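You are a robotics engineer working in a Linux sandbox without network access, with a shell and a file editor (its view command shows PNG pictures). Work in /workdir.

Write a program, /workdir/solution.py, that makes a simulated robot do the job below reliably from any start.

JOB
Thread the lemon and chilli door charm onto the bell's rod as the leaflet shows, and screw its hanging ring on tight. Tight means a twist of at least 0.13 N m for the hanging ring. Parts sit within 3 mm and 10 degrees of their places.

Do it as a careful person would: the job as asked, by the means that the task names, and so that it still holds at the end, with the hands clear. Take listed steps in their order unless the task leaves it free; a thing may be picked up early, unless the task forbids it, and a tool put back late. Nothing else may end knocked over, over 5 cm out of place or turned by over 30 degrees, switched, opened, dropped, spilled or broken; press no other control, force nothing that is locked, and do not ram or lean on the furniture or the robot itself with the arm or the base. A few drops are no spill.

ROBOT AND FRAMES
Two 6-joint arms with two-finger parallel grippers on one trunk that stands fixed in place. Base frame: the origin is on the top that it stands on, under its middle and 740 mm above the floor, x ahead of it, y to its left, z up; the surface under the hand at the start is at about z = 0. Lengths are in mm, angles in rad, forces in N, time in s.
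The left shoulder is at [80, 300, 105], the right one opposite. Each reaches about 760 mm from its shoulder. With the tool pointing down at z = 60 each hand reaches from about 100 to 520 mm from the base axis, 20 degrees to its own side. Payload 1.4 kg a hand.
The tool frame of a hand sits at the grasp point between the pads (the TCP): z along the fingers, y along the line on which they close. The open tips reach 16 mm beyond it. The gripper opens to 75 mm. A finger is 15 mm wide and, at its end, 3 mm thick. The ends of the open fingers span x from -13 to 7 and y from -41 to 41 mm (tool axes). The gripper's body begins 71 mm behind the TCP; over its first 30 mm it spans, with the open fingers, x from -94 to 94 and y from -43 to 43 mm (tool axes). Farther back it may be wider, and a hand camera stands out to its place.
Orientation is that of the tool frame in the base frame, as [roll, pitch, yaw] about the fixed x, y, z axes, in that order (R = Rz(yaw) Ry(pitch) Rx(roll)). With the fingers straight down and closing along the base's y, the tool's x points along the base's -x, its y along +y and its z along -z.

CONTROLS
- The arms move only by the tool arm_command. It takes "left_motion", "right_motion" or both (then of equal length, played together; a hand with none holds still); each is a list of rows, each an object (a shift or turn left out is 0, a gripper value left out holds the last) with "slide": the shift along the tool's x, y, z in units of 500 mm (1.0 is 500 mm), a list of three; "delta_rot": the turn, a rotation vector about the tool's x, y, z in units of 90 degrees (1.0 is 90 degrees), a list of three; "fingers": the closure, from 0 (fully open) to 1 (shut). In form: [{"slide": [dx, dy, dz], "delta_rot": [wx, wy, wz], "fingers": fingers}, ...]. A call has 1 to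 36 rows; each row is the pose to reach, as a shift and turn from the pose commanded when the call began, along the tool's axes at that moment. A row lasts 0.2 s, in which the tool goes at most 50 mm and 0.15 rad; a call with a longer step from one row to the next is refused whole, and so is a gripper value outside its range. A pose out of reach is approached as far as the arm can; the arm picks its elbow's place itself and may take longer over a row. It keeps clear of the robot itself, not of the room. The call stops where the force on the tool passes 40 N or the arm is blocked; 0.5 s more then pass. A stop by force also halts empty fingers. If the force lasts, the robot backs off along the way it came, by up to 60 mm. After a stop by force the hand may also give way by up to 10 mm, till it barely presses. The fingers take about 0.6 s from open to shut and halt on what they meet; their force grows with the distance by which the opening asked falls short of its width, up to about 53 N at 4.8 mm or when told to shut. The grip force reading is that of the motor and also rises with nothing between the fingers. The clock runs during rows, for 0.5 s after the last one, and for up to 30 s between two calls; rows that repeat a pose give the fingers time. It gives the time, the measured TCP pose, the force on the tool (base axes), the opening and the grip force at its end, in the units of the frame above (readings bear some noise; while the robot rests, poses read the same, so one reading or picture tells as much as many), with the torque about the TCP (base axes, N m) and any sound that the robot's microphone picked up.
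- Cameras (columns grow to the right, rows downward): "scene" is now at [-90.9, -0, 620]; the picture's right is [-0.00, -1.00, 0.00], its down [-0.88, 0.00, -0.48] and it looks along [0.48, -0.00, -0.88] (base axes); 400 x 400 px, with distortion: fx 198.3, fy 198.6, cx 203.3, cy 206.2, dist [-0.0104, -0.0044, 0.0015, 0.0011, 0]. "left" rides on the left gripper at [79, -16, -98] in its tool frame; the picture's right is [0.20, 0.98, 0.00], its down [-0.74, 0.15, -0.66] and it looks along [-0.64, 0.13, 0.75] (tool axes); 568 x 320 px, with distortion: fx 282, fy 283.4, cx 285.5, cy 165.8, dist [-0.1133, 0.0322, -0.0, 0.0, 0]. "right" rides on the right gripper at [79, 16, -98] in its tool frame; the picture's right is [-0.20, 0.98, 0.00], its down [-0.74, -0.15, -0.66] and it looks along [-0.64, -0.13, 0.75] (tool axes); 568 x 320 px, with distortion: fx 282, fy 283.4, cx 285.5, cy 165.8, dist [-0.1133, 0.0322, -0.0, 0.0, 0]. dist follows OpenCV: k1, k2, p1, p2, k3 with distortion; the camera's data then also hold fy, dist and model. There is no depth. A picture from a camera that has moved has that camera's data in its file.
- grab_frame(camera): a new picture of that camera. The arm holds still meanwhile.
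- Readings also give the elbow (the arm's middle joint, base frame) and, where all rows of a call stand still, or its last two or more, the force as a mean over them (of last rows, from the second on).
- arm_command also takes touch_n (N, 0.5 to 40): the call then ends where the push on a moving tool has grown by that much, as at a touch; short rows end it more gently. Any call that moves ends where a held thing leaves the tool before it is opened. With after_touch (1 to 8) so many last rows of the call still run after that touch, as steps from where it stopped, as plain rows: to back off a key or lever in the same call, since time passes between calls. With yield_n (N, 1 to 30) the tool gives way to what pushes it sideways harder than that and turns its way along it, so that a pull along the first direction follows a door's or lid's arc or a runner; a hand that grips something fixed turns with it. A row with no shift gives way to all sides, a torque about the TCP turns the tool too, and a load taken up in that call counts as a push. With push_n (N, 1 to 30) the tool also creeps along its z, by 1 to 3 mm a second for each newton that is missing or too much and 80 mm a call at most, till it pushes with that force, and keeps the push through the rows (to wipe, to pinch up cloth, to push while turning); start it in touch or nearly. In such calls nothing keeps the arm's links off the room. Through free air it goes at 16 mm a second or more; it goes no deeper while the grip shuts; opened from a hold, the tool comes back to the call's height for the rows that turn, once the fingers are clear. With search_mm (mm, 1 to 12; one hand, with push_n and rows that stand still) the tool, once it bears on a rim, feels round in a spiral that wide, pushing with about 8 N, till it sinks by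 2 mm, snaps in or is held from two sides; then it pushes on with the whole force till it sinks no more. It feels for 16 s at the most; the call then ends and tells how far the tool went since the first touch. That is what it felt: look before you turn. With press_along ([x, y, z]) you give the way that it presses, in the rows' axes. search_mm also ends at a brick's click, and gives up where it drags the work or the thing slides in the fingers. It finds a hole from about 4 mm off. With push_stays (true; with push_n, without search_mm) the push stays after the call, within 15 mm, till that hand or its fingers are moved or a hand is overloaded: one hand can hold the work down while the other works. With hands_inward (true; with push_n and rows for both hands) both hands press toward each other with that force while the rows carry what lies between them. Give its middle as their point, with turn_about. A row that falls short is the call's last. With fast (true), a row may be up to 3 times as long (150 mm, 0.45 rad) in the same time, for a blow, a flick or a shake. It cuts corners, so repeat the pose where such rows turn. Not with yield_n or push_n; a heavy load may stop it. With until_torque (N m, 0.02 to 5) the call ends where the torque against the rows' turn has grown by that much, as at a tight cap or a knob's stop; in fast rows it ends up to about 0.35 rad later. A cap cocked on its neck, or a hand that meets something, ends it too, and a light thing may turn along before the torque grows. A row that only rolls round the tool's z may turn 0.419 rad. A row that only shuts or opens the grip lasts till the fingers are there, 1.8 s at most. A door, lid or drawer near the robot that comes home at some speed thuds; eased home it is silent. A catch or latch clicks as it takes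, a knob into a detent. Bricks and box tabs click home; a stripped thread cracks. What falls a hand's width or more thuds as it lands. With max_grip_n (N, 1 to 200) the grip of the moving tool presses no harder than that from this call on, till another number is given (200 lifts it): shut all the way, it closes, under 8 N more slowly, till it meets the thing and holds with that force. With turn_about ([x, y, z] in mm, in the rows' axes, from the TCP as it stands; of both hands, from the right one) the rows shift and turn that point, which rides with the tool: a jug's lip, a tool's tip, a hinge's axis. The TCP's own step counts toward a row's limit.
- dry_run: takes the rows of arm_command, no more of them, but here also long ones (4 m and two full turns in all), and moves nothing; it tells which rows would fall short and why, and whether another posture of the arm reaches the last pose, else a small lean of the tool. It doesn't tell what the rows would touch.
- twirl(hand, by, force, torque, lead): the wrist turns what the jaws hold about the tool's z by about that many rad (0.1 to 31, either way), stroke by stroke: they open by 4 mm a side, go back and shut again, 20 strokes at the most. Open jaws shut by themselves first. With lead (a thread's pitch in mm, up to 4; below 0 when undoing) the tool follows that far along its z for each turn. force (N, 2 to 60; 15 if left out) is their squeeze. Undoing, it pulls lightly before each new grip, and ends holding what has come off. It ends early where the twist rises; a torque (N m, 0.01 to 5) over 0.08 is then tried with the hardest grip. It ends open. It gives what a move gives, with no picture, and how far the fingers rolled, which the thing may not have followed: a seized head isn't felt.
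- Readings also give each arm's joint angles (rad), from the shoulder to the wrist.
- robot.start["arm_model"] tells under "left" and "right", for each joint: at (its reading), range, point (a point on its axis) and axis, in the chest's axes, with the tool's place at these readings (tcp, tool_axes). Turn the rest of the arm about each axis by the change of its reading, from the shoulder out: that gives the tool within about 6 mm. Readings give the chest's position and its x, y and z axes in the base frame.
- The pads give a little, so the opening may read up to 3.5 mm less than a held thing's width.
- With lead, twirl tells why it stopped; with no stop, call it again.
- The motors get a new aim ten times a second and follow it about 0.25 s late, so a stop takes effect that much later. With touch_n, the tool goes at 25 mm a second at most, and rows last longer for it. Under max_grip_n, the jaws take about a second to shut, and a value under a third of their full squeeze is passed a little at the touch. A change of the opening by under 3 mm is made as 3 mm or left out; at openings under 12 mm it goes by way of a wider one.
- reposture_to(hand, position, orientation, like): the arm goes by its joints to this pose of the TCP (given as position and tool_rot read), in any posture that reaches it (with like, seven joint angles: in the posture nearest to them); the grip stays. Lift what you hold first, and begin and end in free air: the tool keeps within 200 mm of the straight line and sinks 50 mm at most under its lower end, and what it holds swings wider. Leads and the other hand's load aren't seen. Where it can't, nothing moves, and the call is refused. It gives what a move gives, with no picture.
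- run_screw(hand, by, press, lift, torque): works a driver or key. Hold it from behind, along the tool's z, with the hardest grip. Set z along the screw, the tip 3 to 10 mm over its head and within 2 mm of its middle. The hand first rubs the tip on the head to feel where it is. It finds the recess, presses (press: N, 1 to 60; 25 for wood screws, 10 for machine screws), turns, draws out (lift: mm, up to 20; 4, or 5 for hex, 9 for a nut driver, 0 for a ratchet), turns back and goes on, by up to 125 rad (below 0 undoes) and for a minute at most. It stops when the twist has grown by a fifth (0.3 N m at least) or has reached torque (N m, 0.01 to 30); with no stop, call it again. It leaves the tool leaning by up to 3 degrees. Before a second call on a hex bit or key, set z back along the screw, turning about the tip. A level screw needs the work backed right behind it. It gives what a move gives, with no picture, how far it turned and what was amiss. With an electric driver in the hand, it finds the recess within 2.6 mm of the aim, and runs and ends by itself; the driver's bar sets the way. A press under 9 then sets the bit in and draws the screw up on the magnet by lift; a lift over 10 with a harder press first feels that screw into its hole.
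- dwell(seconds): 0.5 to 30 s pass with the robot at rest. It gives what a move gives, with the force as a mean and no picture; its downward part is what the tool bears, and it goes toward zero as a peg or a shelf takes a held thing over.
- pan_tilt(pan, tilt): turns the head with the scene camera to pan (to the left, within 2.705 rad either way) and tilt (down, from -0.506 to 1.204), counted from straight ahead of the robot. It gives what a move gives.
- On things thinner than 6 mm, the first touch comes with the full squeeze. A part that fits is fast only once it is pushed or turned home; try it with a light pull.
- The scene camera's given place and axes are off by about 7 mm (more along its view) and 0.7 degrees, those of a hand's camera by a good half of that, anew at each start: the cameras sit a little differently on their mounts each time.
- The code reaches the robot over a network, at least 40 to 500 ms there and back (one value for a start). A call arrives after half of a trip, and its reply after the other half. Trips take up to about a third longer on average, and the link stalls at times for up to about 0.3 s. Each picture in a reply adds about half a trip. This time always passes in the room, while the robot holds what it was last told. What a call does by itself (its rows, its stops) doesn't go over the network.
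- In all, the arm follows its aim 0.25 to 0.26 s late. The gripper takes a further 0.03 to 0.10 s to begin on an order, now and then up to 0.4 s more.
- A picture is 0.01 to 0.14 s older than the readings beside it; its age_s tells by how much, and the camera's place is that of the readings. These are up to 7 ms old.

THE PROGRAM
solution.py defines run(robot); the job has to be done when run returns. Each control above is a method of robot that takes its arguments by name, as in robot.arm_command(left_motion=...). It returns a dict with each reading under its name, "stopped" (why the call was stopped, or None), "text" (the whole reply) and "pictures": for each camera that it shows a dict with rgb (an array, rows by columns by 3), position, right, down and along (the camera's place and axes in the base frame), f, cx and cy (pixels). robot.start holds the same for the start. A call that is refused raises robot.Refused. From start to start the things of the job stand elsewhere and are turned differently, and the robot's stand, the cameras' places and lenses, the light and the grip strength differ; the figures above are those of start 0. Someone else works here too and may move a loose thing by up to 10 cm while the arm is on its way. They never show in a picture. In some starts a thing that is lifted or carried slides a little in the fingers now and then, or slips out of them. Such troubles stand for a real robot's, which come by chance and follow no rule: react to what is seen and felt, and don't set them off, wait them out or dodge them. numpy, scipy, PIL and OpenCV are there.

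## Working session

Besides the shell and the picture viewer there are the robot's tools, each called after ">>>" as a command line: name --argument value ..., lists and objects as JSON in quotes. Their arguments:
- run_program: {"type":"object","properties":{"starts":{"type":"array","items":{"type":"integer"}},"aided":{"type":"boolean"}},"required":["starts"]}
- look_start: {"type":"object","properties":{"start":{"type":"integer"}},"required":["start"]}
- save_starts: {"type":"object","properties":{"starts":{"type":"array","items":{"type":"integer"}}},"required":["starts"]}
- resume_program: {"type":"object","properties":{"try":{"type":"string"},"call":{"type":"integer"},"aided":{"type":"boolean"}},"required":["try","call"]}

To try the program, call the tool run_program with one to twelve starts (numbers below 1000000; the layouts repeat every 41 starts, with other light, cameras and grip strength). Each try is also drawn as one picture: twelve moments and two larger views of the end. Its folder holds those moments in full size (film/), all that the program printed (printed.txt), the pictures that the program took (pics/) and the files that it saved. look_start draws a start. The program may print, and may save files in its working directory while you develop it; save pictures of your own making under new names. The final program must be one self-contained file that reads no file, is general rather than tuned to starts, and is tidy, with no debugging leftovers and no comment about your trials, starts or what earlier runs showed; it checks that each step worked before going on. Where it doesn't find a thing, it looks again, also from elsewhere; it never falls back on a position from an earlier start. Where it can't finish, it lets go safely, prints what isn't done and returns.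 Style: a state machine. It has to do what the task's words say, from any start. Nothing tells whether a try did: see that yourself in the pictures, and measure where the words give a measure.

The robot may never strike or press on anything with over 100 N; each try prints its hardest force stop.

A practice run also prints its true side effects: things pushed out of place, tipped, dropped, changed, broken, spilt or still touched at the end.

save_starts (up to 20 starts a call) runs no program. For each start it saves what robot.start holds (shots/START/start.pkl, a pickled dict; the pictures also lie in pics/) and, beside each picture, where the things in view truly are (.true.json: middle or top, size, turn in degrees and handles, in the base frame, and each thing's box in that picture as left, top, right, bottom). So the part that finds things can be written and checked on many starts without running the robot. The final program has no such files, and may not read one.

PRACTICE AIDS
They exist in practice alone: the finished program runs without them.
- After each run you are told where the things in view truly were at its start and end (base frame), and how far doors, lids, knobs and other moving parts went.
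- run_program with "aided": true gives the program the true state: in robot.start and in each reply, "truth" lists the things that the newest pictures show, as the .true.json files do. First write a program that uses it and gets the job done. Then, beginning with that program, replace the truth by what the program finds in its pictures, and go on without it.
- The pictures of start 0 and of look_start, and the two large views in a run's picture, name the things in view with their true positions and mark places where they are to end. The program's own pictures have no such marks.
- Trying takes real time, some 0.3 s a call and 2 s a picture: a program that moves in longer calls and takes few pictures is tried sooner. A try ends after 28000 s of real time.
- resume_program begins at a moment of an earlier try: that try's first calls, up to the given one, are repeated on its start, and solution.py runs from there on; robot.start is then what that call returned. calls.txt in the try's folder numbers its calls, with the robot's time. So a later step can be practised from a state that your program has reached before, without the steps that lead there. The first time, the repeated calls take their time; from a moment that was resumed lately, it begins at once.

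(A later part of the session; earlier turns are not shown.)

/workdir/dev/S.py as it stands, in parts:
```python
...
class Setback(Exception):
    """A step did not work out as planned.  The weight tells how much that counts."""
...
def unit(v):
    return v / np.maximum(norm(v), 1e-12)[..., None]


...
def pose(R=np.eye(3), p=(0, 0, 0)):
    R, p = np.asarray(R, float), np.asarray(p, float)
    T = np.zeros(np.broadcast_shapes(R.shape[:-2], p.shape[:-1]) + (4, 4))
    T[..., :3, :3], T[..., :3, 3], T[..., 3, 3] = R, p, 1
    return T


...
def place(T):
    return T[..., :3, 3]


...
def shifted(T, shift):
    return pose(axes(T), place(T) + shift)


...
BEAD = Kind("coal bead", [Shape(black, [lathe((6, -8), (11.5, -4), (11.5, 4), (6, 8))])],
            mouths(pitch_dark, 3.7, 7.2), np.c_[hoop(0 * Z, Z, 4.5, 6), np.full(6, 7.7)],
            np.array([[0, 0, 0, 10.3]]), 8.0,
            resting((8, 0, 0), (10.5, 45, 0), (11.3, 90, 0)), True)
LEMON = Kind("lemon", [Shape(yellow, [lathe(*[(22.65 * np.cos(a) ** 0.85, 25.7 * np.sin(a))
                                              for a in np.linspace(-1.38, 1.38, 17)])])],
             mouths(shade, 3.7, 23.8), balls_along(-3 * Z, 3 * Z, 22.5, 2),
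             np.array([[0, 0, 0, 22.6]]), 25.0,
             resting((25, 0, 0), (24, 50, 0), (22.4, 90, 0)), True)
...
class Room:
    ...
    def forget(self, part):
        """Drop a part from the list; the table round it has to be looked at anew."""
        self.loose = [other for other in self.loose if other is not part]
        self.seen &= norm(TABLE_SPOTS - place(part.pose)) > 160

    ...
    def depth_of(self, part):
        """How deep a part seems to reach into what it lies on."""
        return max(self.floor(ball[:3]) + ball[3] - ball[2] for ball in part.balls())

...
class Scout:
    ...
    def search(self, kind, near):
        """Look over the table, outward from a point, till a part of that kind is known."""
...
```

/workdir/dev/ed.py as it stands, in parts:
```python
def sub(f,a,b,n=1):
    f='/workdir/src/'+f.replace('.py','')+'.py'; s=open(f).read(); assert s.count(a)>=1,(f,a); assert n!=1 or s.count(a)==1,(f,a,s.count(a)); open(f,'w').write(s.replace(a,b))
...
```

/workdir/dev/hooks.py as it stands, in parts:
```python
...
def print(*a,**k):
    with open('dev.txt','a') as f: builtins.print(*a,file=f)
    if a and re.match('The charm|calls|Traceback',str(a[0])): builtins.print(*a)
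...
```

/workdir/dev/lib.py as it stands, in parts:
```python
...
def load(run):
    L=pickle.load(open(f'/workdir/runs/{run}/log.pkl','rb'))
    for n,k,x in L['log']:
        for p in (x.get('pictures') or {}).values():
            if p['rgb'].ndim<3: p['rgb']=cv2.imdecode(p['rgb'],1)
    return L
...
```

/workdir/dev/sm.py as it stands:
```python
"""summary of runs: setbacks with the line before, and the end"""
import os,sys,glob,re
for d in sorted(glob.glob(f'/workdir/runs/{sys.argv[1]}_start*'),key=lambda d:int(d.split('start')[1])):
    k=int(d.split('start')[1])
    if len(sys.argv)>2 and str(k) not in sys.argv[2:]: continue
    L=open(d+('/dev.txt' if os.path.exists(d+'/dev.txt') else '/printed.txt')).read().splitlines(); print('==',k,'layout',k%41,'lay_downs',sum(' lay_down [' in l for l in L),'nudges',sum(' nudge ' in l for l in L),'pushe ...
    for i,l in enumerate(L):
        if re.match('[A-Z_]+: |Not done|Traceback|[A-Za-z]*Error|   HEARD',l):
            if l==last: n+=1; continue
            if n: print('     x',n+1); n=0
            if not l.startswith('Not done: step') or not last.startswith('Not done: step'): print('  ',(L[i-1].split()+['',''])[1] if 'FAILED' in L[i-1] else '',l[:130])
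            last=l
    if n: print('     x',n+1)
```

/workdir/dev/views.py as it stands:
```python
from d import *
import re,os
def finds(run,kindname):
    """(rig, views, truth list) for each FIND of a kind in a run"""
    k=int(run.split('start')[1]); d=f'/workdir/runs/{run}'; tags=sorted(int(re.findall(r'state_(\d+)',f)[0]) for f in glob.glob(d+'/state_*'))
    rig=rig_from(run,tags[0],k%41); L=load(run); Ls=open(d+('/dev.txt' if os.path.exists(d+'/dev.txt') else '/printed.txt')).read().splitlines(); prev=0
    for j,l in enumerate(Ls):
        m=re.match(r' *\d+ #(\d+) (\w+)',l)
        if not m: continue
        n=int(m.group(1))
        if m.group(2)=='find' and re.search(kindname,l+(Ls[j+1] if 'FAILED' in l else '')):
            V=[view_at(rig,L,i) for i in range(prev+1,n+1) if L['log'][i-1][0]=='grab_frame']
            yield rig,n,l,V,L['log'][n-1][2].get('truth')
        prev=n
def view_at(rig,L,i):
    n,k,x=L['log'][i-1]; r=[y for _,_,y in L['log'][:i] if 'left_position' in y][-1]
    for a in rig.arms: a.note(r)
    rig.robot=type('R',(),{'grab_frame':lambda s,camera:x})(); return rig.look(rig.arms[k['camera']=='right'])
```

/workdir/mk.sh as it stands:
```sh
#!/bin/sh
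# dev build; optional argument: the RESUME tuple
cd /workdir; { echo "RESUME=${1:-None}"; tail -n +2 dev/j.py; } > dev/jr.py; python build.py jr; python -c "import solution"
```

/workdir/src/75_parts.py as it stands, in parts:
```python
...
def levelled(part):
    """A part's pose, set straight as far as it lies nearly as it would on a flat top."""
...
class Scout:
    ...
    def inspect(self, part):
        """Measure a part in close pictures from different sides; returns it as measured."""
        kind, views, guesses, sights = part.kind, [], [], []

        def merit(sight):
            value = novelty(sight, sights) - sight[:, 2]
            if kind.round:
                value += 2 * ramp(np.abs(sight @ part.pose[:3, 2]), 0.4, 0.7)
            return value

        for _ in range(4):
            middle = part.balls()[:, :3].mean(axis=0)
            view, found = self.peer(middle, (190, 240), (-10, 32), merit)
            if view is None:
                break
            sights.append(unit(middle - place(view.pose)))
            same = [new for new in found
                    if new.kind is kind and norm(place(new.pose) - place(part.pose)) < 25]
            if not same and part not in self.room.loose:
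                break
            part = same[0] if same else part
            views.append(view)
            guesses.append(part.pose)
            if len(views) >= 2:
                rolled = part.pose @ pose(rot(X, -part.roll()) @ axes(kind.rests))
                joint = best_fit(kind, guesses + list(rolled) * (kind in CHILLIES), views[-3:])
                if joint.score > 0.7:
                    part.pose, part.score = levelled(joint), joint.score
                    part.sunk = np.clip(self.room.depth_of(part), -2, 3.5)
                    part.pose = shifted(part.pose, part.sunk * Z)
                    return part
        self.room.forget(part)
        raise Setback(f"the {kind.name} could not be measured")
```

```bash
cd /workdir && grep -n -A32 "find.*hangi" runs/041_start273/dev.txt | head -60 | cut -c1-200; grep -n -A12 "find.*lemon" runs/041_start278/dev.txt | head -50 | cut -c1-200; for d in runs/041_start*; do grep -A4 "pick.*hangi" $d/dev.txt | grep sight | head -2 | cut -c1-50 | tr '\n' ' '; grep -A12 "pick.*hangi" $d/dev.txt | grep "line_up \[" | head -1; done
```

```text
70:  880 #350 find [22s cpu 5] hangi [361. 237.  13.] err [-1.5 -0.1  0.7] tilt 123/122 yaw -0 0.93 left az1 t-10 r-16 w30+6
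71-  900 #358 pick [20s cpu 0] w 27.1 hangi [361. 236.  69.] err [-1.6  0.5 -1.5] tilt 123/122 yaw 180
72-   sight 0.77 0.34 [94. 36.] [ 4. 11.] miss [1.9 0.4 9.7] lean [ 0.1 -0.2] tip [288.9  39.  206.7]
73-  920 #366 line_up FAILED 
74-LINE_UP: the hanging ring and the rod don't show as expected
75-  920 #367 recover [0s cpu 0] 
76-   sight 0.75 0.40 [100.  40.] [ 6. 12.] miss [-0.3  2.5  7.3] lean [ 1.5 -0.4] tip [288.2  38.4 207.3]
77-  928 #373 line_up FAILED 
78-LINE_UP: the hanging ring and the rod don't show as expected
79-  928 #374 recover [0s cpu 0] 
80-   sight 0.79 0.32 [98. 49.] [ 2. 12.] miss [-0.4  2.6  8.1] lean [ 0.8 -1.4] tip [288.9  38.9 206.8]
81-  936 #380 line_up FAILED 
82-LINE_UP: the hanging ring and the rod don't show as expected
83-  958 #387 recover [23s cpu 0] 
84:  978 #392 find [19s cpu 4] hangi [136. -38.   6.] err [-2.9 -1.6 -0. ] tilt 100/100 yaw 1 0.94 left az-53 t-5 r-0 w30+16
85- 1010 #402 pick [32s cpu 1] w 28.4 hangi [140. -41.  67.] err [-0.3 -0.2  3. ] tilt 101/101 yaw -180
86-   sight 0.70 0.90 [99. 61.] [25. 15.] miss [2.5 0.9 5.9] lean [2.7 1.1] tip [287.2  38.8 208.4]
87-   sight 0.74 0.88 [99. 66.] [28. 15.] miss [-0.2  0.9  7.4] lean [-0.6 -1.5] tip [287.4  39.1 208.7]
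88-   sight 0.74 0.88 [99. 65.] [28. 15.] miss [-0.2 -0.   7.5] lean [-0.8 -1.1] tip [287.2  38.8 208.8]
89- 1034 #416 line_up [24s cpu 1] az-35 t97 r2 depth 17
90- 1038 #420 thread [5s cpu 0] 
91- 1052 #424 check [14s cpu 1] hangi [288.  40. 220.] err [ 1.3  0.2 -1.2] tilt 0/0 yaw 2 0.92 z 205.2 yaw 150.4 rod [287.0, 40.0, 114.0] y-91.0 t0
92-   stack [0, 1, -1, 1, -1] [0.81, 0.86, 0.74, 0.82, 0.81] true [0, 2, 0, 1, 0] ring [287.0, 40.0, 221.0] y59.0 t0
93- 1066 #430 straighten [14s cpu 1] 
94-   ring 198.4 gap 3.1 yaw 59 xy [288.5  38.1] chilli -98 turn 0 [0.87, 0.54] | 199.0 59.0 0 [-99, 96, -76, 80, -91] -91.0
95-   ring 198.3 gap 3.1 yaw 11 xy [288.7  38.1] chilli -97 turn 1 [0.87, 0.56] | 199.0 12.0 0 [-100, 95, -76, 80, -91] -91.0
96-   = stroke [-3.14] twist 0.09 w ['az3', 4.6, 4.6, 4.6] 
97-   ring 198.0 gap 3.0 yaw -78 xy [288.9  37.6] chilli -98 turn 0 [0.89, 0.56] | 199.0 -78.0 0 [-100, 95, -77, 79, -91] -92.0
98-   = stroke [-3.14] twist 0.07 w ['az45', 28.1, 28.1, 28.1] 
99-   ring 197.7 gap 2.8 yaw 11 xy [289.   37.7] chilli -98 turn 0 [0.88, 0.55] | 198.0 -168.0 0 [-100, 95, -77, 79, -92] -92.0
100-   = stroke [-3.14] twist 0.07 w ['az46', 4.6, 4.6, 4.6] 
101-   ring 197.7 gap 2.7 yaw -78 xy [288.5  37.9] chilli -98 turn 0 [0.91, 0.56] | 198.0 102.0 0 [-100, 95, -77, 79, -92] -92.0
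102-   = stroke [-3.14] twist 0.12 w ['az45', 28.1, 28.1, 28.1] 
103-   ring 197.3 gap 2.4 yaw 11 xy [288.7  37.7] chilli -99 turn -1 [0.88, 0.56] | 198.0 11.0 0 [-101, 94, -78, 78, -92] -93.0
104-   = stroke [-3.14] twist 0.12 w ['az46', 4.6, 4.6, 4.6] 
105-   ring 197.2 gap 2.2 yaw 101 xy [288.5  37.6] chilli -99 turn 0 [0.89, 0.54] | 198.0 -78.0 0 [-101, 94, -78, 78, -93] -93.0
106-   = stroke [-3.14] twist 0.08 w ['az45', 28.1, 28.1, 28.1] 
107-   ring 196.8 gap 2.2 yaw 11 xy [288.7  37.8] chilli -102 turn -3 [0.87, 0.55] | 198.0 -169.0 0 [-103, 93, -79, 77, -93] -94.0
108-   = stroke [-3.14] twist 0.15 w ['az45', 4.6, 4.6, 4.6] 
109-   ring 196.9 gap 2.0 yaw -78 xy [288.5  37.6] chilli -102 turn 0 [0.91, 0.55] | 197.0 102.0 0 [-104, 93, -79, 77, -94] -94.0
110-   = stroke [-3.14] twist 0.08 w ['az45', 28.1, 28.1, 28.1] 
111-   ring 196.5 gap 1.9 yaw 11 xy [288.7  37.5] chilli -102 turn 0 [0.85, 0.52] | 197.0 12.0 0 [-104, 92, -80, 76, -94] -95.0
112-   = stroke [-3.14] twist 0.09 w ['az45', 4.6, 4.6, 4.6] 
113-   ring 196.6 gap 1.8 yaw -78 xy [288.3  37.7] chilli -103 turn -1 [0.91, 0.54] | 197.0 -78.0 0 [-105, 92, -80, 76, -95] -95.0
114-   = stroke [-3.14] twist 0.17 w ['az45', 28.1, 28.1, 28.1] 
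115-   ring 196.2 gap 1.3 yaw 11 xy [288.7  37.5] chilli -103 turn 0 [0.88, 0.53] | 197.0 -169.0 0 [-105, 92, -80, 76, -95] -95.0
116-   = stroke [-3.14] twist 0.15 w ['az46', 4.6, 4.6, 4.6] 
10:  258 #81 find [17s cpu 3] lemon [345. 474.  23.] err [-2.1  2.   0.6] tilt 87/101 0.98 left az79 t-23 r-15 w45+16
11-  281 #89 pick [23s cpu 0] w 43.9 lemon [336. 496.  85.] err [-2.9  1.9 -0.2] tilt 92/101
12-   sight 0.72 0.97 [58. 54.] [102.  75.] miss [-0.6 -0.1  6.2] lean [ 0.2 -0.9] tip [235.9  90.2 209.1]
13-   sight 0.73 0.98 [59. 54.] [104.  77.] miss [-0.2  1.   5.5] lean [0.1 0.2] tip [236.   90.5 209. ]
14-  309 #100 line_up [27s cpu 1] az-30 t70 r0 depth 140
15-  356 #119 thread FAILED 
16-THREAD: the lemon did not go over the rod's tip
17-  356 #120 recover [0s cpu 0] 
18-   sight 0.75 0.99 [61. 55.] [95. 80.] miss [0.2 1.3 8.1] lean [ 0.5 -0.1] tip [235.7  90.  209.4]
19-   sight 0.72 0.99 [60. 52.] [97. 80.] miss [0.  0.9 8.3] lean [-0.3  0.3] tip [236.4  90.8 209.4]
20-  371 #129 line_up [15s cpu 1] az-44 t70 r0 depth 140
21-  419 #148 thread FAILED 
22-THREAD: the lemon did not go over the rod's tip
--
35:  545 #196 find [25s cpu 2] lemon [ 54. 540.  23.] err [-4.4  2.   1.3] tilt 105/79 0.93 left az108 t-10 r-14 w45+16
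36-  564 #203 pick [20s cpu 0] w 43.8 lemon [ 41. 544.  87.] err [-4.4  0.6  5.6] tilt 75/79
37-   sight 0.74 0.99 [67. 53.] [91. 58.] miss [-2.5  2.5  4.9] lean [ 0.8 -1.4] tip [237.3  89.6 209.5]
38-   sight 0.79 0.99 [69. 58.] [86. 60.] miss [-0.9  0.1  8.6] lean [ 0.  -0.2] tip [237.4  89.4 209.5]
39-  594 #214 line_up [30s cpu 1] az-45 t65 r-0 depth 140
40-  611 #219 thread [18s cpu 0] 
41-  622 #222 check [11s cpu 0] lemon [237.  89. 102.] err [ 0.1 -0.8  0.9] tilt 0/0 0.96 z 101.9 yaw -1.6 rod [237.0, 89.0, 114.0] y-90.0 t0
42-  647 #230 find [25s cpu 8] green [ 211. -242.    8.] err [-2.7 -3.6  0.5] tilt 0/0 yaw 2 0.88 right az1 t0 r0 w17+16
43-  676 #238 pick [29s cpu 0] w 16.2 green [ 210. -240.   66.] err [-2.2 -1.7  0.5] tilt 2/1 yaw 3
44-  693 #243 lay_down [17s cpu 0] 
45-  710 #248 find [17s cpu 4] green [ 217. -278.    8.] err [-3.5 -2.2  0.5] tilt 0/0 yaw 2 0.81 right az-61 t30 r-0 w17+16
46-  735 #257 pick [25s cpu 0] w 16.2 green [ 203. -256.   65.] err [-2.2 -0.6  1.6] tilt 1/1 yaw 2
47-   sight 0.83 0.95 [ 95. 103.] [76. 64.] miss [-24.6   1.    5.7] lean [1.5 0.5] tip [239.3  89.6 209.1]
   sight 0.69 0.82 [95. 63.] [26. 12.] miss [ 0.8     sight 0.65 0.80 [92. 61.] [25. 12.] miss [ 0.3    996 #336 line_up [26s cpu 1] az-60 t94 r7 depth 17
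   sight 0.89 0.86 [125.  23.] [21. 16.] miss [ 6.    sight 0.92 0.77 [134.  31.] [18. 14.] miss [-1.  1029 #367 line_up [30s cpu 1] az-24 t70 r-37 depth 17
   sight 0.74 0.80 [98. 58.] [18. 14.] miss [ 1.      sight 0.74 0.79 [95. 58.] [20. 15.] miss [0.6 0  1039 #362 line_up [43s cpu 2] az-61 t95 r4 depth 17
   sight 0.85 0.89 [110.  62.] [26. 15.] miss [3.9    sight 0.89 0.92 [114.  63.] [26. 16.] miss [-0.   894 #364 line_up [25s cpu 1] az-31 t105 r-22 depth 17
   sight 0.66 0.48 [81. 57.] [ 7. 14.] miss [ 0.2     sight 0.68 0.46 [87. 59.] [ 8. 14.] miss [-0.6   1255 #444 line_up [33s cpu 2] az-61 t96 r4 depth 17
   sight 0.86 0.75 [114.  51.] [19. 14.] miss [-3.    sight 0.87 0.82 [123.  52.] [22. 15.] miss [-0.   984 #371 line_up [23s cpu 1] az-16 t96 r-40 depth 17
   sight 0.76 0.87 [103.  49.] [26. 14.] miss [ 2.    sight 0.87 0.86 [119.  46.] [26. 13.] miss [0.4  1149 #430 line_up [34s cpu 1] az-26 t85 r0 depth 17
   sight 0.73 0.88 [99. 61.] [27. 17.] miss [ 1.5     sight 0.71 0.87 [93. 62.] [26. 16.] miss [-0.5    979 #365 line_up [31s cpu 2] az-33 t95 r2 depth 17
   sight 0.78 0.76 [113.  54.] [23.  9.] miss [-2.    sight 0.75 0.63 [105.  50.] [19.  8.] miss [-0.  1004 #370 line_up [27s cpu 1] az-45 t98 r4 depth 17
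   sight 0.75 0.62 [88. 39.] [12. 14.] miss [ 0.4     sight 0.78 0.54 [91. 44.] [ 8. 12.] miss [-0.    1177 #462 line_up [20s cpu 1] az-27 t105 r21 depth 17
   sight 0.77 0.34 [94. 36.] [ 4. 11.] miss [1.9 0    sight 0.70 0.90 [99. 61.] [25. 15.] miss [2.5 0  1034 #416 line_up [24s cpu 1] az-35 t97 r2 depth 17
   sight 0.73 0.80 [102.  58.] [24. 15.] miss [1.1    sight 0.72 0.79 [104.  58.] [24. 15.] miss [ 0.  1716 #586 line_up [39s cpu 1] az-59 t95 r6 depth 17
```

```bash
cd /workdir/dev && cat > t20.py <<'E'
from views import *
import sys
for run in sorted(os.path.basename(p) for r in sys.argv[1:] for p in glob.glob(f'/workdir/runs/{r}_start*')):
  for name,kind in (('lemon',LEMON),('coal',BEAD)):
    for rig,n,l,V,truth in finds(run,name):
        m=re.search(r'tilt (\d+)/(\d+)',l)
        if not m or int(m.group(2)) in (0,180): continue
        d=pickle.load(open(f'/workdir/runs/{run}/state_{n}.pkl','rb'))
        P=[p for p in d['loose'] if p[0]==kind.name][0][1]
        print(run,name,m.group(0),[round(float(abs(unit(place(P)-place(v.pose))@P[:3,2])),2) for v in V[-3:]],len(V))
E
python t20.py 041 038 036
```

```text
036_start205 coal tilt 41/139 [0.01, 0.56, 0.95] 5
036_start211 lemon tilt 82/79 [0.12, 0.7] 2
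036_start219 lemon tilt 102/79 [0.71, 0.75] 2
036_start219 lemon tilt 75/79 [0.47, 0.29] 2
036_start219 coal tilt 90/90 [0.54, 0.31, 0.71] 3
036_start220 lemon tilt 83/101 [0.75, 0.51] 2
036_start228 lemon tilt 77/101 [0.57, 0.29, 0.65] 3
036_start228 coal tilt 89/90 [0.09, 0.23, 0.72] 5
036_start233 lemon tilt 75/79 [0.51, 0.52] 2
036_start233 coal tilt 41/139 [0.53, 0.21, 0.86] 4
036_start240 lemon tilt 25/25 [0.75, 0.93] 2
038_start248 lemon tilt 58/55 [0.07, 0.87] 2
038_start251 lemon tilt 97/101 [0.39, 0.63] 2
038_start254 coal tilt 41/139 [0.85, 0.91, 0.73] 6
038_start255 lemon tilt 77/101 [0.5, 0.68, 0.46] 11
038_start258 lemon tilt 80/79 [0.7, 0.71] 2
038_start259 coal tilt 26/25 [0.74, 0.83, 0.69] 3
041_start213 lemon tilt 25/155 [0.8, 0.98] 2
041_start213 coal tilt 41/139 [0.04, 0.3, 0.9] 4
041_start251 lemon tilt 104/101 [0.45, 0.54] 2
041_start254 lemon tilt 24/155 [0.97, 0.84] 2
041_start254 coal tilt 41/139 [0.87, 0.89, 0.74] 7
041_start273 lemon tilt 78/101 [0.67, 0.58, 0.48] 3
041_start278 lemon tilt 87/101 [0.5, 0.26] 2
041_start278 lemon tilt 105/79 [0.09, 0.53, 0.28] 4
041_start278 coal tilt 52/53 [0.53, 0.74, 0.74] 5
```

```bash
cd /workdir && rm -rf src_bak9 && cp -r src src_bak9 && cd dev && cat ed.py && python - <<'E'
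from ed import *
f='75_parts.py'
import inspect
sub(f,'''        """Measure a part in close pictures from different sides; returns it as measured."""
        kind, views, guesses, sights = part.kind, [], [], []
''','''        """Measure a part in close pictures from different sides; returns it as measured.

        A round part's axis is sure only from a picture that looks into its hole.
        """
        kind, views, guesses, sights, measured = part.kind, [], [], [], False
''')
sub(f,'''            if view is None:
                break
            sights.append(unit(middle - place(view.pose)))
''','''            if view is None:
                break
            measured = False
            sights.append(unit(middle - place(view.pose)))
''')
sub(f,'''                if joint.score > 0.7:
                    part.pose, part.score = levelled(joint), joint.score
                    part.sunk = np.clip(self.room.depth_of(part), -2, 3.5)
                    part.pose = shifted(part.pose, part.sunk * Z)
                    return part
        self.room.forget(part)
        raise Setback(f"the {kind.name} could not be measured")
''','''                measured = joint.score > 0.7
            if measured:
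                part.pose, part.score = levelled(joint), joint.score
                part.sunk = np.clip(self.room.depth_of(part), -2, 3.5)
                part.pose = shifted(part.pose, part.sunk * Z)
                if not kind.round or np.abs(sights[-3:] @ part.pose[:3, 2]).max() > 0.6:
                    break
        if not measured:
            self.room.forget(part)
            raise Setback(f"the {kind.name} could not be measured")
        return part
''')
E
cd .. && ./mk.sh && sed -n '/def inspect(self/,$p' src/75_parts.py
```

```text
def sub(f,a,b,n=1):
    f='/workdir/src/'+f.replace('.py','')+'.py'; s=open(f).read(); assert s.count(a)>=1,(f,a); assert n!=1 or s.count(a)==1,(f,a,s.count(a)); open(f,'w').write(s.replace(a,b))
def cut(f,a,b,new):
    """replace from marker a up to (not including) marker b (None = end)"""
    f='/workdir/src/'+f.replace('.py','')+'.py'; s=open(f).read(); assert s.count(a)==1,(f,a,s.count(a)); i=s.index(a); j=len(s) if b is None else s.index(b,i+1); open(f,'w').write(s[:i]+new+s[j:])
    def inspect(self, part):
        """Measure a part in close pictures from different sides; returns it as measured.

        A round part's axis is sure only from a picture that looks into its hole.
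        """
        kind, views, guesses, sights, measured = part.kind, [], [], [], False

        def merit(sight):
            value = novelty(sight, sights) - sight[:, 2]
            if kind.round:
                value += 2 * ramp(np.abs(sight @ part.pose[:3, 2]), 0.4, 0.7)
            return value

        for _ in range(4):
            middle = part.balls()[:, :3].mean(axis=0)
            view, found = self.peer(middle, (190, 240), (-10, 32), merit)
            if view is None:
                break
            measured = False
            sights.append(unit(middle - place(view.pose)))
            same = [new for new in found
                    if new.kind is kind and norm(place(new.pose) - place(part.pose)) < 25]
            if not same and part not in self.room.loose:
                break
            part = same[0] if same else part
            views.append(view)
            guesses.append(part.pose)
            if len(views) >= 2:
                rolled = part.pose @ pose(rot(X, -part.roll()) @ axes(kind.rests))
                joint = best_fit(kind, guesses + list(rolled) * (kind in CHILLIES), views[-3:])
                measured = joint.score > 0.7
            if measured:
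                part.pose, part.score = levelled(joint), joint.score
                part.sunk = np.clip(self.room.depth_of(part), -2, 3.5)
                part.pose = shifted(part.pose, part.sunk * Z)
                if not kind.round or np.abs(sights[-3:] @ part.pose[:3, 2]).max() > 0.6:
                    break
        if not measured:
            self.room.forget(part)
            raise Setback(f"the {kind.name} could not be measured")
        return part
```

>>> run_program --starts '[315,316,317,318,320,321,322,323,324,325,326,327]' --aided true

```text
start 315: the program ran to its end; ended at 1433 s after 694 calls; force stops 0; side effects: none; picture: runs/042_start315/film.png
truly, at the start (base frame, mm): coal bead middle [178.0, 182.0, 10.0], turned 0.0 degrees; resin lemon middle [375.0, 107.0, 22.0], turned 173.0 degrees; resin chilli middle [242.0, -158.0, 11.0], turned -84.0 degrees; resin chilli middle [371.0, -159.0, 11.0], turned -95.0 degrees; resin chilli middle [281.0, -161.0, 11.0], turned 86.0 degrees; resin chilli middle [328.0, -159.0, 11.0], turned -86.0 degrees; resin chilli middle [410.0, -161.0, 11.0], turned 94.0 degrees; hanging ring middle [271.0, 191.0, 16.0], turned -126.0 degrees; lemon board middle [296.0, 240.0, 12.0], turned -90.0 degrees; chilli tray middle [326.0, -160.0, 6.0], turned -90.0 degrees; charm leaflet middle [583.0, 174.0, 133.0], turned -93.0 degrees; bell rod middle [286.0, 40.0, 114.0], turned -90.0 degrees; threading block middle [286.0, 40.0, 14.0], turned -90.0 degrees
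truly, at the end (base frame, mm): coal bead middle [287.0, 41.0, 68.0], turned 114.0 degrees; resin lemon middle [286.0, 41.0, 101.0], turned 15.0 degrees; resin chilli middle [289.0, 38.0, 161.0], turned -75.0 degrees; resin chilli middle [284.0, 44.0, 175.0], turned 96.0 degrees; resin chilli middle [287.0, 37.0, 189.0], turned -101.0 degrees; resin chilli middle [285.0, 45.0, 147.0], turned 80.0 degrees; resin chilli middle [288.0, 38.0, 133.0], turned -90.0 degrees; hanging ring middle [286.0, 41.0, 217.0], turned -63.0 degrees; lemon board middle [296.0, 240.0, 12.0], turned -90.0 degrees; chilli tray middle [326.0, -160.0, 6.0], turned -90.0 degrees
The charm is threaded and its ring is tight.
calls 694 t 1433.4 real 1777 cpu 88

start 316: the program ran to its end; ended at 1651 s after 741 calls; force stops 0; side effects: none; picture: runs/042_start316/film.png
truly, at the start (base frame, mm): coal bead middle [202.0, 332.0, 11.0], turned 56.0 degrees; resin lemon middle [259.0, 154.0, 35.0], turned -29.0 degrees; resin chilli middle [170.0, -188.0, 7.0], turned 96.0 degrees; resin chilli middle [371.0, -159.0, 11.0], turned -95.0 degrees; resin chilli middle [281.0, -161.0, 11.0], turned 86.0 degrees; resin chilli middle [328.0, -159.0, 11.0], turned -86.0 degrees; resin chilli middle [410.0, -161.0, 11.0], turned 94.0 degrees; hanging ring middle [337.0, 277.0, 16.0], turned 134.0 degrees; lemon board middle [285.0, 237.0, 12.0], turned -92.0 degrees; chilli tray middle [326.0, -160.0, 6.0], turned -90.0 degrees; bell rod middle [286.0, 40.0, 114.0], turned -90.0 degrees; threading block middle [286.0, 40.0, 14.0], turned -90.0 degrees; charm leaflet middle [598.0, -5.0, 133.0], turned -89.0 degrees
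truly, at the end (base frame, mm): resin lemon middle [287.0, 40.0, 101.0], turned 44.0 degrees; resin chilli middle [288.0, 36.0, 189.0], turned -102.0 degrees; resin chilli middle [285.0, 43.0, 175.0], turned 94.0 degrees; resin chilli middle [289.0, 37.0, 161.0], turned -76.0 degrees; resin chilli middle [285.0, 44.0, 147.0], turned 80.0 degrees; resin chilli middle [289.0, 36.0, 133.0], turned -90.0 degrees; hanging ring middle [287.0, 40.0, 217.0], turned -93.0 degrees; lemon board middle [285.0, 237.0, 12.0], turned -92.0 degrees; chilli tray middle [326.0, -160.0, 6.0], turned -90.0 degrees
The charm is threaded and its ring is tight.
calls 741 t 1650.5 real 1946 cpu 106

start 317: the program ran to its end; ended at 1329 s after 637 calls; force stops 0; side effects: none; picture: runs/042_start317/film.png
truly, at the start (base frame, mm): coal bead middle [377.0, 173.0, 18.0], turned 165.0 degrees; resin lemon middle [306.0, 187.0, 35.0], turned 10.0 degrees; resin chilli middle [265.0, -225.0, 11.0], turned 70.0 degrees; resin chilli middle [371.0, -209.0, 11.0], turned -95.0 degrees; resin chilli middle [166.0, -184.0, 7.0], turned 120.0 degrees; resin chilli middle [328.0, -209.0, 11.0], turned -86.0 degrees; resin chilli middle [410.0, -211.0, 11.0], turned 94.0 degrees; hanging ring middle [261.0, 113.0, 11.0], turned 138.0 degrees; chilli tray middle [326.0, -210.0, 6.0], turned -90.0 degrees; lemon board middle [287.0, 213.0, 12.0], turned -76.0 degrees; charm leaflet middle [586.0, -72.0, 133.0], turned -95.0 degrees; bell rod middle [286.0, -10.0, 114.0], turned -90.0 degrees; threading block middle [286.0, -10.0, 14.0], turned -90.0 degrees
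truly, at the end (base frame, mm): resin lemon middle [286.0, -9.0, 101.0], turned 9.0 degrees; resin chilli middle [288.0, -13.0, 189.0], turned -99.0 degrees; resin chilli middle [284.0, -6.0, 175.0], turned 96.0 degrees; resin chilli middle [288.0, -13.0, 133.0], turned -89.0 degrees; resin chilli middle [285.0, -5.0, 147.0], turned 81.0 degrees; resin chilli middle [289.0, -12.0, 161.0], turned -75.0 degrees; hanging ring middle [287.0, -9.0, 217.0], turned -49.0 degrees; lemon board middle [287.0, 213.0, 12.0], turned -76.0 degrees; chilli tray middle [326.0, -210.0, 6.0], turned -90.0 degrees
The charm is threaded and its ring is tight.
calls 637 t 1329.0 real 1687 cpu 77

start 318: the program ran to its end; ended at 1602 s after 681 calls; force stops 0; side effects: none; picture: runs/042_start318/film.png
truly, at the start (base frame, mm): coal bead middle [372.0, 374.0, 8.0], turned 74.0 degrees; resin lemon middle [294.0, 257.0, 35.0], turned 45.0 degrees; resin chilli middle [172.0, -181.0, 7.0], turned -82.0 degrees; resin chilli middle [371.0, -159.0, 11.0], turned -95.0 degrees; resin chilli middle [281.0, -161.0, 11.0], turned 86.0 degrees; resin chilli middle [328.0, -159.0, 11.0], turned -86.0 degrees; resin chilli middle [410.0, -161.0, 11.0], turned 94.0 degrees; hanging ring middle [290.0, 146.0, 8.0], turned 97.0 degrees; lemon board middle [296.0, 240.0, 12.0], turned -90.0 degrees; chilli tray middle [326.0, -160.0, 6.0], turned -90.0 degrees; charm leaflet middle [566.0, 85.0, 133.0], turned -88.0 degrees; bell rod middle [286.0, 40.0, 114.0], turned -90.0 degrees; threading block middle [286.0, 40.0, 14.0], turned -90.0 degrees
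truly, at the end (base frame, mm): resin lemon middle [286.0, 40.0, 101.0], turned -40.0 degrees; resin chilli middle [287.0, 36.0, 189.0], turned -101.0 degrees; resin chilli middle [284.0, 43.0, 175.0], turned 97.0 degrees; resin chilli middle [288.0, 36.0, 133.0], turned -89.0 degrees; resin chilli middle [285.0, 43.0, 147.0], turned 81.0 degrees; resin chilli middle [289.0, 37.0, 161.0], turned -75.0 degrees; hanging ring middle [285.0, 40.0, 217.0], turned -61.0 degrees; lemon board middle [296.0, 240.0, 12.0], turned -90.0 degrees; chilli tray middle [326.0, -160.0, 6.0], turned -90.0 degrees
The charm is threaded and its ring is tight.
calls 681 t 1601.4 real 1946 cpu 85

start 320: the program ran to its end; ended at 1513 s after 661 calls; force stops 0; side effects: none; picture: runs/042_start320/film.png
truly, at the start (base frame, mm): coal bead middle [231.0, 184.0, 18.0], turned -44.0 degrees; resin lemon middle [288.0, 288.0, 35.0], turned 100.0 degrees; resin chilli middle [242.0, -158.0, 11.0], turned -84.0 degrees; resin chilli middle [371.0, -159.0, 11.0], turned -95.0 degrees; resin chilli middle [281.0, -161.0, 11.0], turned 86.0 degrees; resin chilli middle [328.0, -159.0, 11.0], turned -86.0 degrees; resin chilli middle [410.0, -161.0, 11.0], turned 94.0 degrees; hanging ring middle [308.0, 183.0, 16.0], turned -143.0 degrees; lemon board middle [295.0, 252.0, 12.0], turned -83.0 degrees; chilli tray middle [326.0, -160.0, 6.0], turned -90.0 degrees; charm leaflet middle [564.0, 85.0, 133.0], turned -89.0 degrees; bell rod middle [286.0, 40.0, 114.0], turned -90.0 degrees; threading block middle [286.0, 40.0, 14.0], turned -90.0 degrees
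truly, at the end (base frame, mm): coal bead middle [286.0, 41.0, 68.0], turned 18.0 degrees; resin lemon middle [286.0, 40.0, 101.0], turned -24.0 degrees; resin chilli middle [289.0, 37.0, 133.0], turned -86.0 degrees; resin chilli middle [284.0, 44.0, 175.0], turned 99.0 degrees; resin chilli middle [289.0, 38.0, 161.0], turned -71.0 degrees; resin chilli middle [285.0, 44.0, 147.0], turned 85.0 degrees; resin chilli middle [287.0, 37.0, 189.0], turned -98.0 degrees; hanging ring middle [286.0, 41.0, 217.0], turned -61.0 degrees; lemon board middle [295.0, 252.0, 12.0], turned -83.0 degrees; chilli tray middle [327.0, -160.0, 6.0], turned -90.0 degrees
The charm is threaded and its ring is tight.
calls 661 t 1513.2 real 1885 cpu 80

start 321: the program ran to its end; ended at 1723 s after 724 calls; force stops 0; side effects: none; picture: runs/042_start321/film.png
truly, at the start (base frame, mm): coal bead middle [286.0, 182.0, 18.0], turned 107.0 degrees; resin lemon middle [295.0, 259.0, 35.0], turned 126.0 degrees; resin chilli middle [194.0, -242.0, 7.0], turned 107.0 degrees; resin chilli middle [371.0, -159.0, 11.0], turned -95.0 degrees; resin chilli middle [281.0, -161.0, 11.0], turned 86.0 degrees; resin chilli middle [328.0, -159.0, 11.0], turned -86.0 degrees; resin chilli middle [410.0, -161.0, 11.0], turned 94.0 degrees; hanging ring middle [242.0, 187.0, 16.0], turned -19.0 degrees; lemon board middle [296.0, 240.0, 12.0], turned -90.0 degrees; chilli tray middle [326.0, -160.0, 6.0], turned -90.0 degrees; charm leaflet middle [591.0, 134.0, 133.0], turned -86.0 degrees; bell rod middle [286.0, 40.0, 114.0], turned -90.0 degrees; threading block middle [286.0, 40.0, 14.0], turned -90.0 degrees
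truly, at the end (base frame, mm): resin lemon middle [287.0, 40.0, 101.0], turned 115.0 degrees; resin chilli middle [288.0, 37.0, 189.0], turned -101.0 degrees; resin chilli middle [285.0, 44.0, 175.0], turned 95.0 degrees; resin chilli middle [290.0, 37.0, 161.0], turned -76.0 degrees; resin chilli middle [285.0, 44.0, 147.0], turned 80.0 degrees; resin chilli middle [289.0, 37.0, 133.0], turned -91.0 degrees; hanging ring middle [287.0, 41.0, 217.0], turned -42.0 degrees; lemon board middle [296.0, 240.0, 12.0], turned -90.0 degrees; chilli tray middle [327.0, -160.0, 6.0], turned -90.0 degrees
The charm is threaded and its ring is tight.
calls 724 t 1722.9 real 2059 cpu 107

start 322: the program ran to its end; ended at 1417 s after 625 calls; force stops 0; side effects: none; picture: runs/042_start322/film.png
truly, at the start (base frame, mm): coal bead middle [323.0, 131.0, 18.0], turned -1.0 degrees; resin lemon middle [285.0, 215.0, 35.0], turned -86.0 degrees; resin chilli middle [120.0, -203.0, 7.0], turned -72.0 degrees; resin chilli middle [321.0, -209.0, 11.0], turned -95.0 degrees; resin chilli middle [181.0, -244.0, 11.0], turned -82.0 degrees; resin chilli middle [278.0, -209.0, 11.0], turned -86.0 degrees; resin chilli middle [360.0, -211.0, 11.0], turned 94.0 degrees; hanging ring middle [212.0, 245.0, 16.0], turned -44.0 degrees; chilli tray middle [276.0, -210.0, 6.0], turned -90.0 degrees; lemon board middle [253.0, 172.0, 12.0], turned -86.0 degrees; charm leaflet middle [543.0, 70.0, 133.0], turned -92.0 degrees; bell rod middle [236.0, -10.0, 114.0], turned -90.0 degrees; threading block middle [236.0, -10.0, 14.0], turned -90.0 degrees
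truly, at the end (base frame, mm): coal bead middle [237.0, -9.0, 68.0], turned -76.0 degrees; resin lemon middle [237.0, -9.0, 101.0], turned -122.0 degrees; resin chilli middle [239.0, -12.0, 161.0], turned -75.0 degrees; resin chilli middle [234.0, -6.0, 175.0], turned 96.0 degrees; resin chilli middle [239.0, -13.0, 133.0], turned -88.0 degrees; resin chilli middle [235.0, -5.0, 147.0], turned 80.0 degrees; resin chilli middle [238.0, -13.0, 189.0], turned -99.0 degrees; hanging ring middle [236.0, -9.0, 217.0], turned -70.0 degrees; chilli tray middle [276.0, -210.0, 6.0], turned -90.0 degrees; lemon board middle [253.0, 173.0, 12.0], turned -86.0 degrees
The charm is threaded and its ring is tight.
calls 625 t 1417.0 real 1739 cpu 78

start 323: the program ran to its end; ended at 1376 s after 656 calls; force stops 0; side effects: none; picture: runs/042_start323/film.png
truly, at the start (base frame, mm): coal bead middle [203.0, 218.0, 18.0], turned 117.0 degrees; resin lemon middle [308.0, 222.0, 35.0], turned 49.0 degrees; resin chilli middle [122.0, -172.0, 7.0], turned -78.0 degrees; resin chilli middle [321.0, -159.0, 11.0], turned -95.0 degrees; resin chilli middle [231.0, -161.0, 11.0], turned 86.0 degrees; resin chilli middle [278.0, -159.0, 11.0], turned -86.0 degrees; resin chilli middle [360.0, -161.0, 11.0], turned 94.0 degrees; hanging ring middle [325.0, 333.0, 9.0], turned 11.0 degrees; lemon board middle [240.0, 250.0, 12.0], turned -92.0 degrees; chilli tray middle [276.0, -160.0, 6.0], turned -90.0 degrees; charm leaflet middle [529.0, -25.0, 133.0], turned -91.0 degrees; bell rod middle [236.0, 40.0, 114.0], turned -90.0 degrees; threading block middle [236.0, 40.0, 14.0], turned -90.0 degrees
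truly, at the end (base frame, mm): coal bead middle [237.0, 40.0, 68.0], turned 149.0 degrees; resin lemon middle [237.0, 41.0, 101.0], turned -68.0 degrees; resin chilli middle [239.0, 37.0, 161.0], turned -76.0 degrees; resin chilli middle [235.0, 44.0, 175.0], turned 95.0 degrees; resin chilli middle [239.0, 37.0, 133.0], turned -90.0 degrees; resin chilli middle [235.0, 45.0, 147.0], turned 79.0 degrees; resin chilli middle [238.0, 37.0, 189.0], turned -103.0 degrees; hanging ring middle [237.0, 41.0, 217.0], turned -39.0 degrees; lemon board middle [240.0, 250.0, 12.0], turned -92.0 degrees; chilli tray middle [276.0, -160.0, 6.0], turned -90.0 degrees
The charm is threaded and its ring is tight.
calls 656 t 1376.4 real 1709 cpu 94

start 324: the program ran to its end; ended at 1969 s after 872 calls; force stops 0; side effects: none; picture: runs/042_start324/film.png
truly, at the start (base frame, mm): coal bead middle [387.0, 91.0, 10.0], turned 177.0 degrees; resin lemon middle [299.0, 128.0, 35.0], turned -94.0 degrees; resin chilli middle [165.0, -212.0, 7.0], turned 103.0 degrees; resin chilli middle [371.0, -209.0, 11.0], turned -95.0 degrees; resin chilli middle [246.0, -228.0, 11.0], turned -73.0 degrees; resin chilli middle [328.0, -209.0, 11.0], turned -86.0 degrees; resin chilli middle [410.0, -211.0, 11.0], turned 94.0 degrees; hanging ring middle [309.0, 267.0, 16.0], turned -4.0 degrees; chilli tray middle [326.0, -210.0, 6.0], turned -90.0 degrees; lemon board middle [305.0, 193.0, 12.0], turned -74.0 degrees; charm leaflet middle [591.0, -49.0, 133.0], turned -94.0 degrees; bell rod middle [286.0, -10.0, 114.0], turned -90.0 degrees; threading block middle [286.0, -10.0, 14.0], turned -90.0 degrees
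truly, at the end (base frame, mm): resin lemon middle [288.0, -10.0, 101.0], turned 165.0 degrees; resin chilli middle [289.0, -14.0, 189.0], turned -101.0 degrees; resin chilli middle [286.0, -7.0, 175.0], turned 93.0 degrees; resin chilli middle [291.0, -13.0, 161.0], turned -75.0 degrees; resin chilli middle [287.0, -6.0, 147.0], turned 82.0 degrees; resin chilli middle [290.0, -14.0, 133.0], turned -89.0 degrees; hanging ring middle [288.0, -10.0, 217.0], turned -40.0 degrees; chilli tray middle [326.0, -210.0, 6.0], turned -90.0 degrees; lemon board middle [305.0, 193.0, 12.0], turned -74.0 degrees
The charm is threaded and its ring is tight.
calls 872 t 1969.1 real 2276 cpu 127

start 325: the program ran to its end; ended at 1719 s after 699 calls; force stops 0; side effects: none; picture: runs/042_start325/film.png
truly, at the start (base frame, mm): coal bead middle [377.0, 185.0, 11.0], turned -45.0 degrees; resin lemon middle [281.0, 197.0, 35.0], turned 111.0 degrees; resin chilli middle [242.0, -158.0, 11.0], turned -84.0 degrees; resin chilli middle [371.0, -159.0, 11.0], turned -95.0 degrees; resin chilli middle [281.0, -161.0, 11.0], turned 86.0 degrees; resin chilli middle [328.0, -159.0, 11.0], turned -86.0 degrees; resin chilli middle [410.0, -161.0, 11.0], turned 94.0 degrees; hanging ring middle [221.0, 175.0, 16.0], turned 138.0 degrees; lemon board middle [276.0, 252.0, 12.0], turned -80.0 degrees; chilli tray middle [326.0, -160.0, 6.0], turned -90.0 degrees; bell rod middle [286.0, 40.0, 114.0], turned -90.0 degrees; threading block middle [286.0, 40.0, 14.0], turned -90.0 degrees; charm leaflet middle [610.0, -46.0, 133.0], turned -89.0 degrees
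truly, at the end (base frame, mm): coal bead middle [287.0, 39.0, 68.0], turned -87.0 degrees; resin lemon middle [287.0, 40.0, 101.0], turned 121.0 degrees; resin chilli middle [289.0, 36.0, 161.0], turned -77.0 degrees; resin chilli middle [284.0, 43.0, 175.0], turned 94.0 degrees; resin chilli middle [289.0, 36.0, 133.0], turned -89.0 degrees; resin chilli middle [286.0, 43.0, 147.0], turned 79.0 degrees; resin chilli middle [288.0, 36.0, 189.0], turned -102.0 degrees; hanging ring middle [287.0, 40.0, 217.0], turned -82.0 degrees; lemon board middle [276.0, 252.0, 12.0], turned -80.0 degrees; chilli tray middle [326.0, -160.0, 6.0], turned -90.0 degrees
The charm is threaded and its ring is tight.
calls 699 t 1718.7 real 2056 cpu 85

start 326: the program ran to its end; ended at 1452 s after 684 calls; force stops 0; side effects: none; picture: runs/042_start326/film.png
truly, at the start (base frame, mm): coal bead middle [216.0, 120.0, 10.0], turned -32.0 degrees; resin lemon middle [348.0, 190.0, 35.0], turned 48.0 degrees; resin chilli middle [242.0, -208.0, 11.0], turned -84.0 degrees; resin chilli middle [371.0, -209.0, 11.0], turned -95.0 degrees; resin chilli middle [281.0, -211.0, 11.0], turned 86.0 degrees; resin chilli middle [328.0, -209.0, 11.0], turned -86.0 degrees; resin chilli middle [410.0, -211.0, 11.0], turned 94.0 degrees; hanging ring middle [212.0, 186.0, 9.0], turned 170.0 degrees; chilli tray middle [326.0, -210.0, 6.0], turned -90.0 degrees; lemon board middle [297.0, 218.0, 12.0], turned -86.0 degrees; charm leaflet middle [580.0, -46.0, 133.0], turned -92.0 degrees; bell rod middle [286.0, -10.0, 114.0], turned -90.0 degrees; threading block middle [286.0, -10.0, 14.0], turned -90.0 degrees
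truly, at the end (base frame, mm): resin lemon middle [287.0, -10.0, 101.0], turned 11.0 degrees; resin chilli middle [290.0, -13.0, 161.0], turned -74.0 degrees; resin chilli middle [286.0, -6.0, 147.0], turned 82.0 degrees; resin chilli middle [289.0, -13.0, 133.0], turned -88.0 degrees; resin chilli middle [285.0, -6.0, 175.0], turned 96.0 degrees; resin chilli middle [288.0, -14.0, 189.0], turned -101.0 degrees; hanging ring middle [287.0, -10.0, 217.0], turned -90.0 degrees; lemon board middle [297.0, 218.0, 12.0], turned -86.0 degrees; chilli tray middle [326.0, -210.0, 6.0], turned -90.0 degrees
The charm is threaded and its ring is tight.
calls 684 t 1452.3 real 1819 cpu 100

start 327: the program ran to its end; ended at 1562 s after 626 calls; force stops 0; side effects: none; picture: runs/042_start327/film.png
truly, at the start (base frame, mm): resin lemon middle [168.0, 247.0, 35.0], turned -121.0 degrees; resin chilli middle [192.0, -158.0, 11.0], turned -84.0 degrees; resin chilli middle [321.0, -159.0, 11.0], turned -95.0 degrees; resin chilli middle [231.0, -161.0, 11.0], turned 86.0 degrees; resin chilli middle [278.0, -159.0, 11.0], turned -86.0 degrees; resin chilli middle [360.0, -161.0, 11.0], turned 94.0 degrees; hanging ring middle [332.0, 149.0, 6.0], turned 115.0 degrees; lemon board middle [236.0, 238.0, 12.0], turned -87.0 degrees; chilli tray middle [276.0, -160.0, 6.0], turned -90.0 degrees; charm leaflet middle [516.0, -35.0, 133.0], turned -89.0 degrees; bell rod middle [236.0, 40.0, 114.0], turned -90.0 degrees; threading block middle [236.0, 40.0, 14.0], turned -90.0 degrees
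truly, at the end (base frame, mm): coal bead middle [236.0, 40.0, 68.0], turned 8.0 degrees; resin lemon middle [237.0, 40.0, 101.0], turned 42.0 degrees; resin chilli middle [239.0, 36.0, 133.0], turned -92.0 degrees; resin chilli middle [235.0, 43.0, 175.0], turned 93.0 degrees; resin chilli middle [240.0, 37.0, 161.0], turned -78.0 degrees; resin chilli middle [236.0, 44.0, 147.0], turned 78.0 degrees; resin chilli middle [238.0, 36.0, 189.0], turned -100.0 degrees; hanging ring middle [237.0, 40.0, 217.0], turned -38.0 degrees; lemon board middle [236.0, 238.0, 12.0], turned -87.0 degrees; chilli tray middle [276.0, -160.0, 6.0], turned -90.0 degrees
The charm is threaded and its ring is tight.
calls 626 t 1562.1 real 1945 cpu 91
```

```bash
cd /workdir && python dev/sm.py 042 | cut -c1-200; grep -h "= stroke \[-3.14 1" runs/042_start*/dev.txt | cut -c1-90; ls runs/042_start316 runs/042_start316/film
```

```text
== 315 layout 28 lay_downs 4 nudges 0 pushes 0 calls 694 t 1433.4 real 1777 cpu 88
== 316 layout 29 lay_downs 5 nudges 0 pushes 0 calls 741 t 1650.5 real 1946 cpu 106
   #133 LINE_UP: the green chilli and the rod don't show as expected
     x 3
   #430 FIND: the hanging ring could not be measured
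== 317 layout 30 lay_downs 2 nudges 0 pushes 0 calls 637 t 1329.0 real 1687 cpu 77
   #236 PICK: the left arm was stopped: stopped in row 5 (left hand): the held thing left the tool; the commanded pose is now the measured
== 318 layout 31 lay_downs 4 nudges 0 pushes 0 calls 681 t 1601.4 real 1946 cpu 85
   #85 PICK: the lemon is not where it lay
== 320 layout 33 lay_downs 4 nudges 0 pushes 0 calls 661 t 1513.2 real 1885 cpu 80
== 321 layout 34 lay_downs 6 nudges 0 pushes 0 calls 724 t 1722.9 real 2059 cpu 107
   #115 PICK: the green chilli is not where it lay
== 322 layout 35 lay_downs 3 nudges 0 pushes 0 calls 625 t 1417.0 real 1739 cpu 78
== 323 layout 36 lay_downs 4 nudges 0 pushes 0 calls 656 t 1376.4 real 1709 cpu 94
== 324 layout 37 lay_downs 10 nudges 0 pushes 0 calls 872 t 1969.1 real 2276 cpu 127
   #228 LINE_UP: a straight move is out of the right arm's reach
     x 2
       HEARD 274 ['heard: thud']
   #277 CHECK: the right arm was stopped: right hand out of reach, approached as far as the arm can
   #284 CHECK: the red chilli is not on the rod
   #324 LAY_DOWN: the right hand was stopped on its way down
   #325 RECOVER: the right arm was stopped: right hand out of reach, approached as far as the arm can
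== 325 layout 38 lay_downs 3 nudges 0 pushes 0 calls 699 t 1718.7 real 2056 cpu 85
   #89 LINE_UP: the lemon and the rod don't show as expected
     x 3
== 326 layout 39 lay_downs 4 nudges 0 pushes 0 calls 684 t 1452.3 real 1819 cpu 100
   #163 PICK: the red chilli is not where it lay
   #364 PICK: the left arm was stopped: stopped in row 7 (left hand): the held thing left the tool; the commanded pose is now the measured
   #373 FIND: the hanging ring could not be measured
== 327 layout 40 lay_downs 3 nudges 0 pushes 0 calls 626 t 1562.1 real 1945 cpu 91
   = stroke [-3.14 15.  ] twist 0.33 w ['az47', 4.4, 4.8, 4.6] 
   = stroke [-3.14 15.  ] twist 0.52 w ['az45', 4.5, 4.5, 4.5] 
   = stroke [-3.14 18.  ] twist 0.49 w ['az46', 4.5, 4.5, 4.5] 
   = stroke [-3.14 15.  ] twist 0.35 w ['az45', 4.7, 4.7, 4.7] 
   = stroke [-3.14 15.  ] twist 0.42 w ['az46', 4.5, 4.7, 4.5] 
   = stroke [-3.14 15.  ] twist 0.37 w ['az46', 4.6, 5.0, 4.6] 
   = stroke [-3.14 15.  ] twist 0.53 w ['az46', 4.5, 4.8, 4.5] 
   = stroke [-3.14 15.  ] twist 0.5 w ['az46', 4.6, 4.6, 4.6] 
   = stroke [-3.14 15.  ] twist 0.39 w ['az46', 4.5, 4.5, 4.5] 
   = stroke [-3.14 15.  ] twist 0.56 w ['az45', 4.7, 4.7, 4.7] 
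   = stroke [-3.14 15.  ] twist 0.48 w ['az45', 4.5, 4.5, 4.5] 
   = stroke [-3.14 15.  ] twist 0.52 w ['az45', 4.5, 4.8, 4.8] 
   = stroke [-3.14 15.  ] twist 0.39 w ['az46', 4.5, 4.5, 4.5] 
runs/042_start316:
calls.txt
dev.txt
film
film.png
log.pkl
pics
printed.txt
sheet0.png
sheet1.png
solution.py
state_110.pkl
state_117.pkl
state_167.pkl
state_181.pkl
state_187.pkl
state_214.pkl
state_221.pkl
state_234.pkl
state_238.pkl
state_265.pkl
state_270.pkl
state_283.pkl
state_287.pkl
state_314.pkl
state_320.pkl
state_334.pkl
state_338.pkl
state_35.pkl
state_369.pkl
state_375.pkl
state_389.pkl
state_394.pkl
state_420.pkl
state_430.pkl
state_434.pkl
state_461.pkl
state_54.pkl
state_679.pkl
state_715.pkl
state_81.pkl
state_86.pkl

runs/042_start316/film:
00_0s.png
01_44s.png
02_92s.png
03_168s.png
04_271s.png
05_385s.png
06_604s.png
07_791s.png
08_976s.png
09_1206s.png
10_1413s.png
11_1651s.png
```

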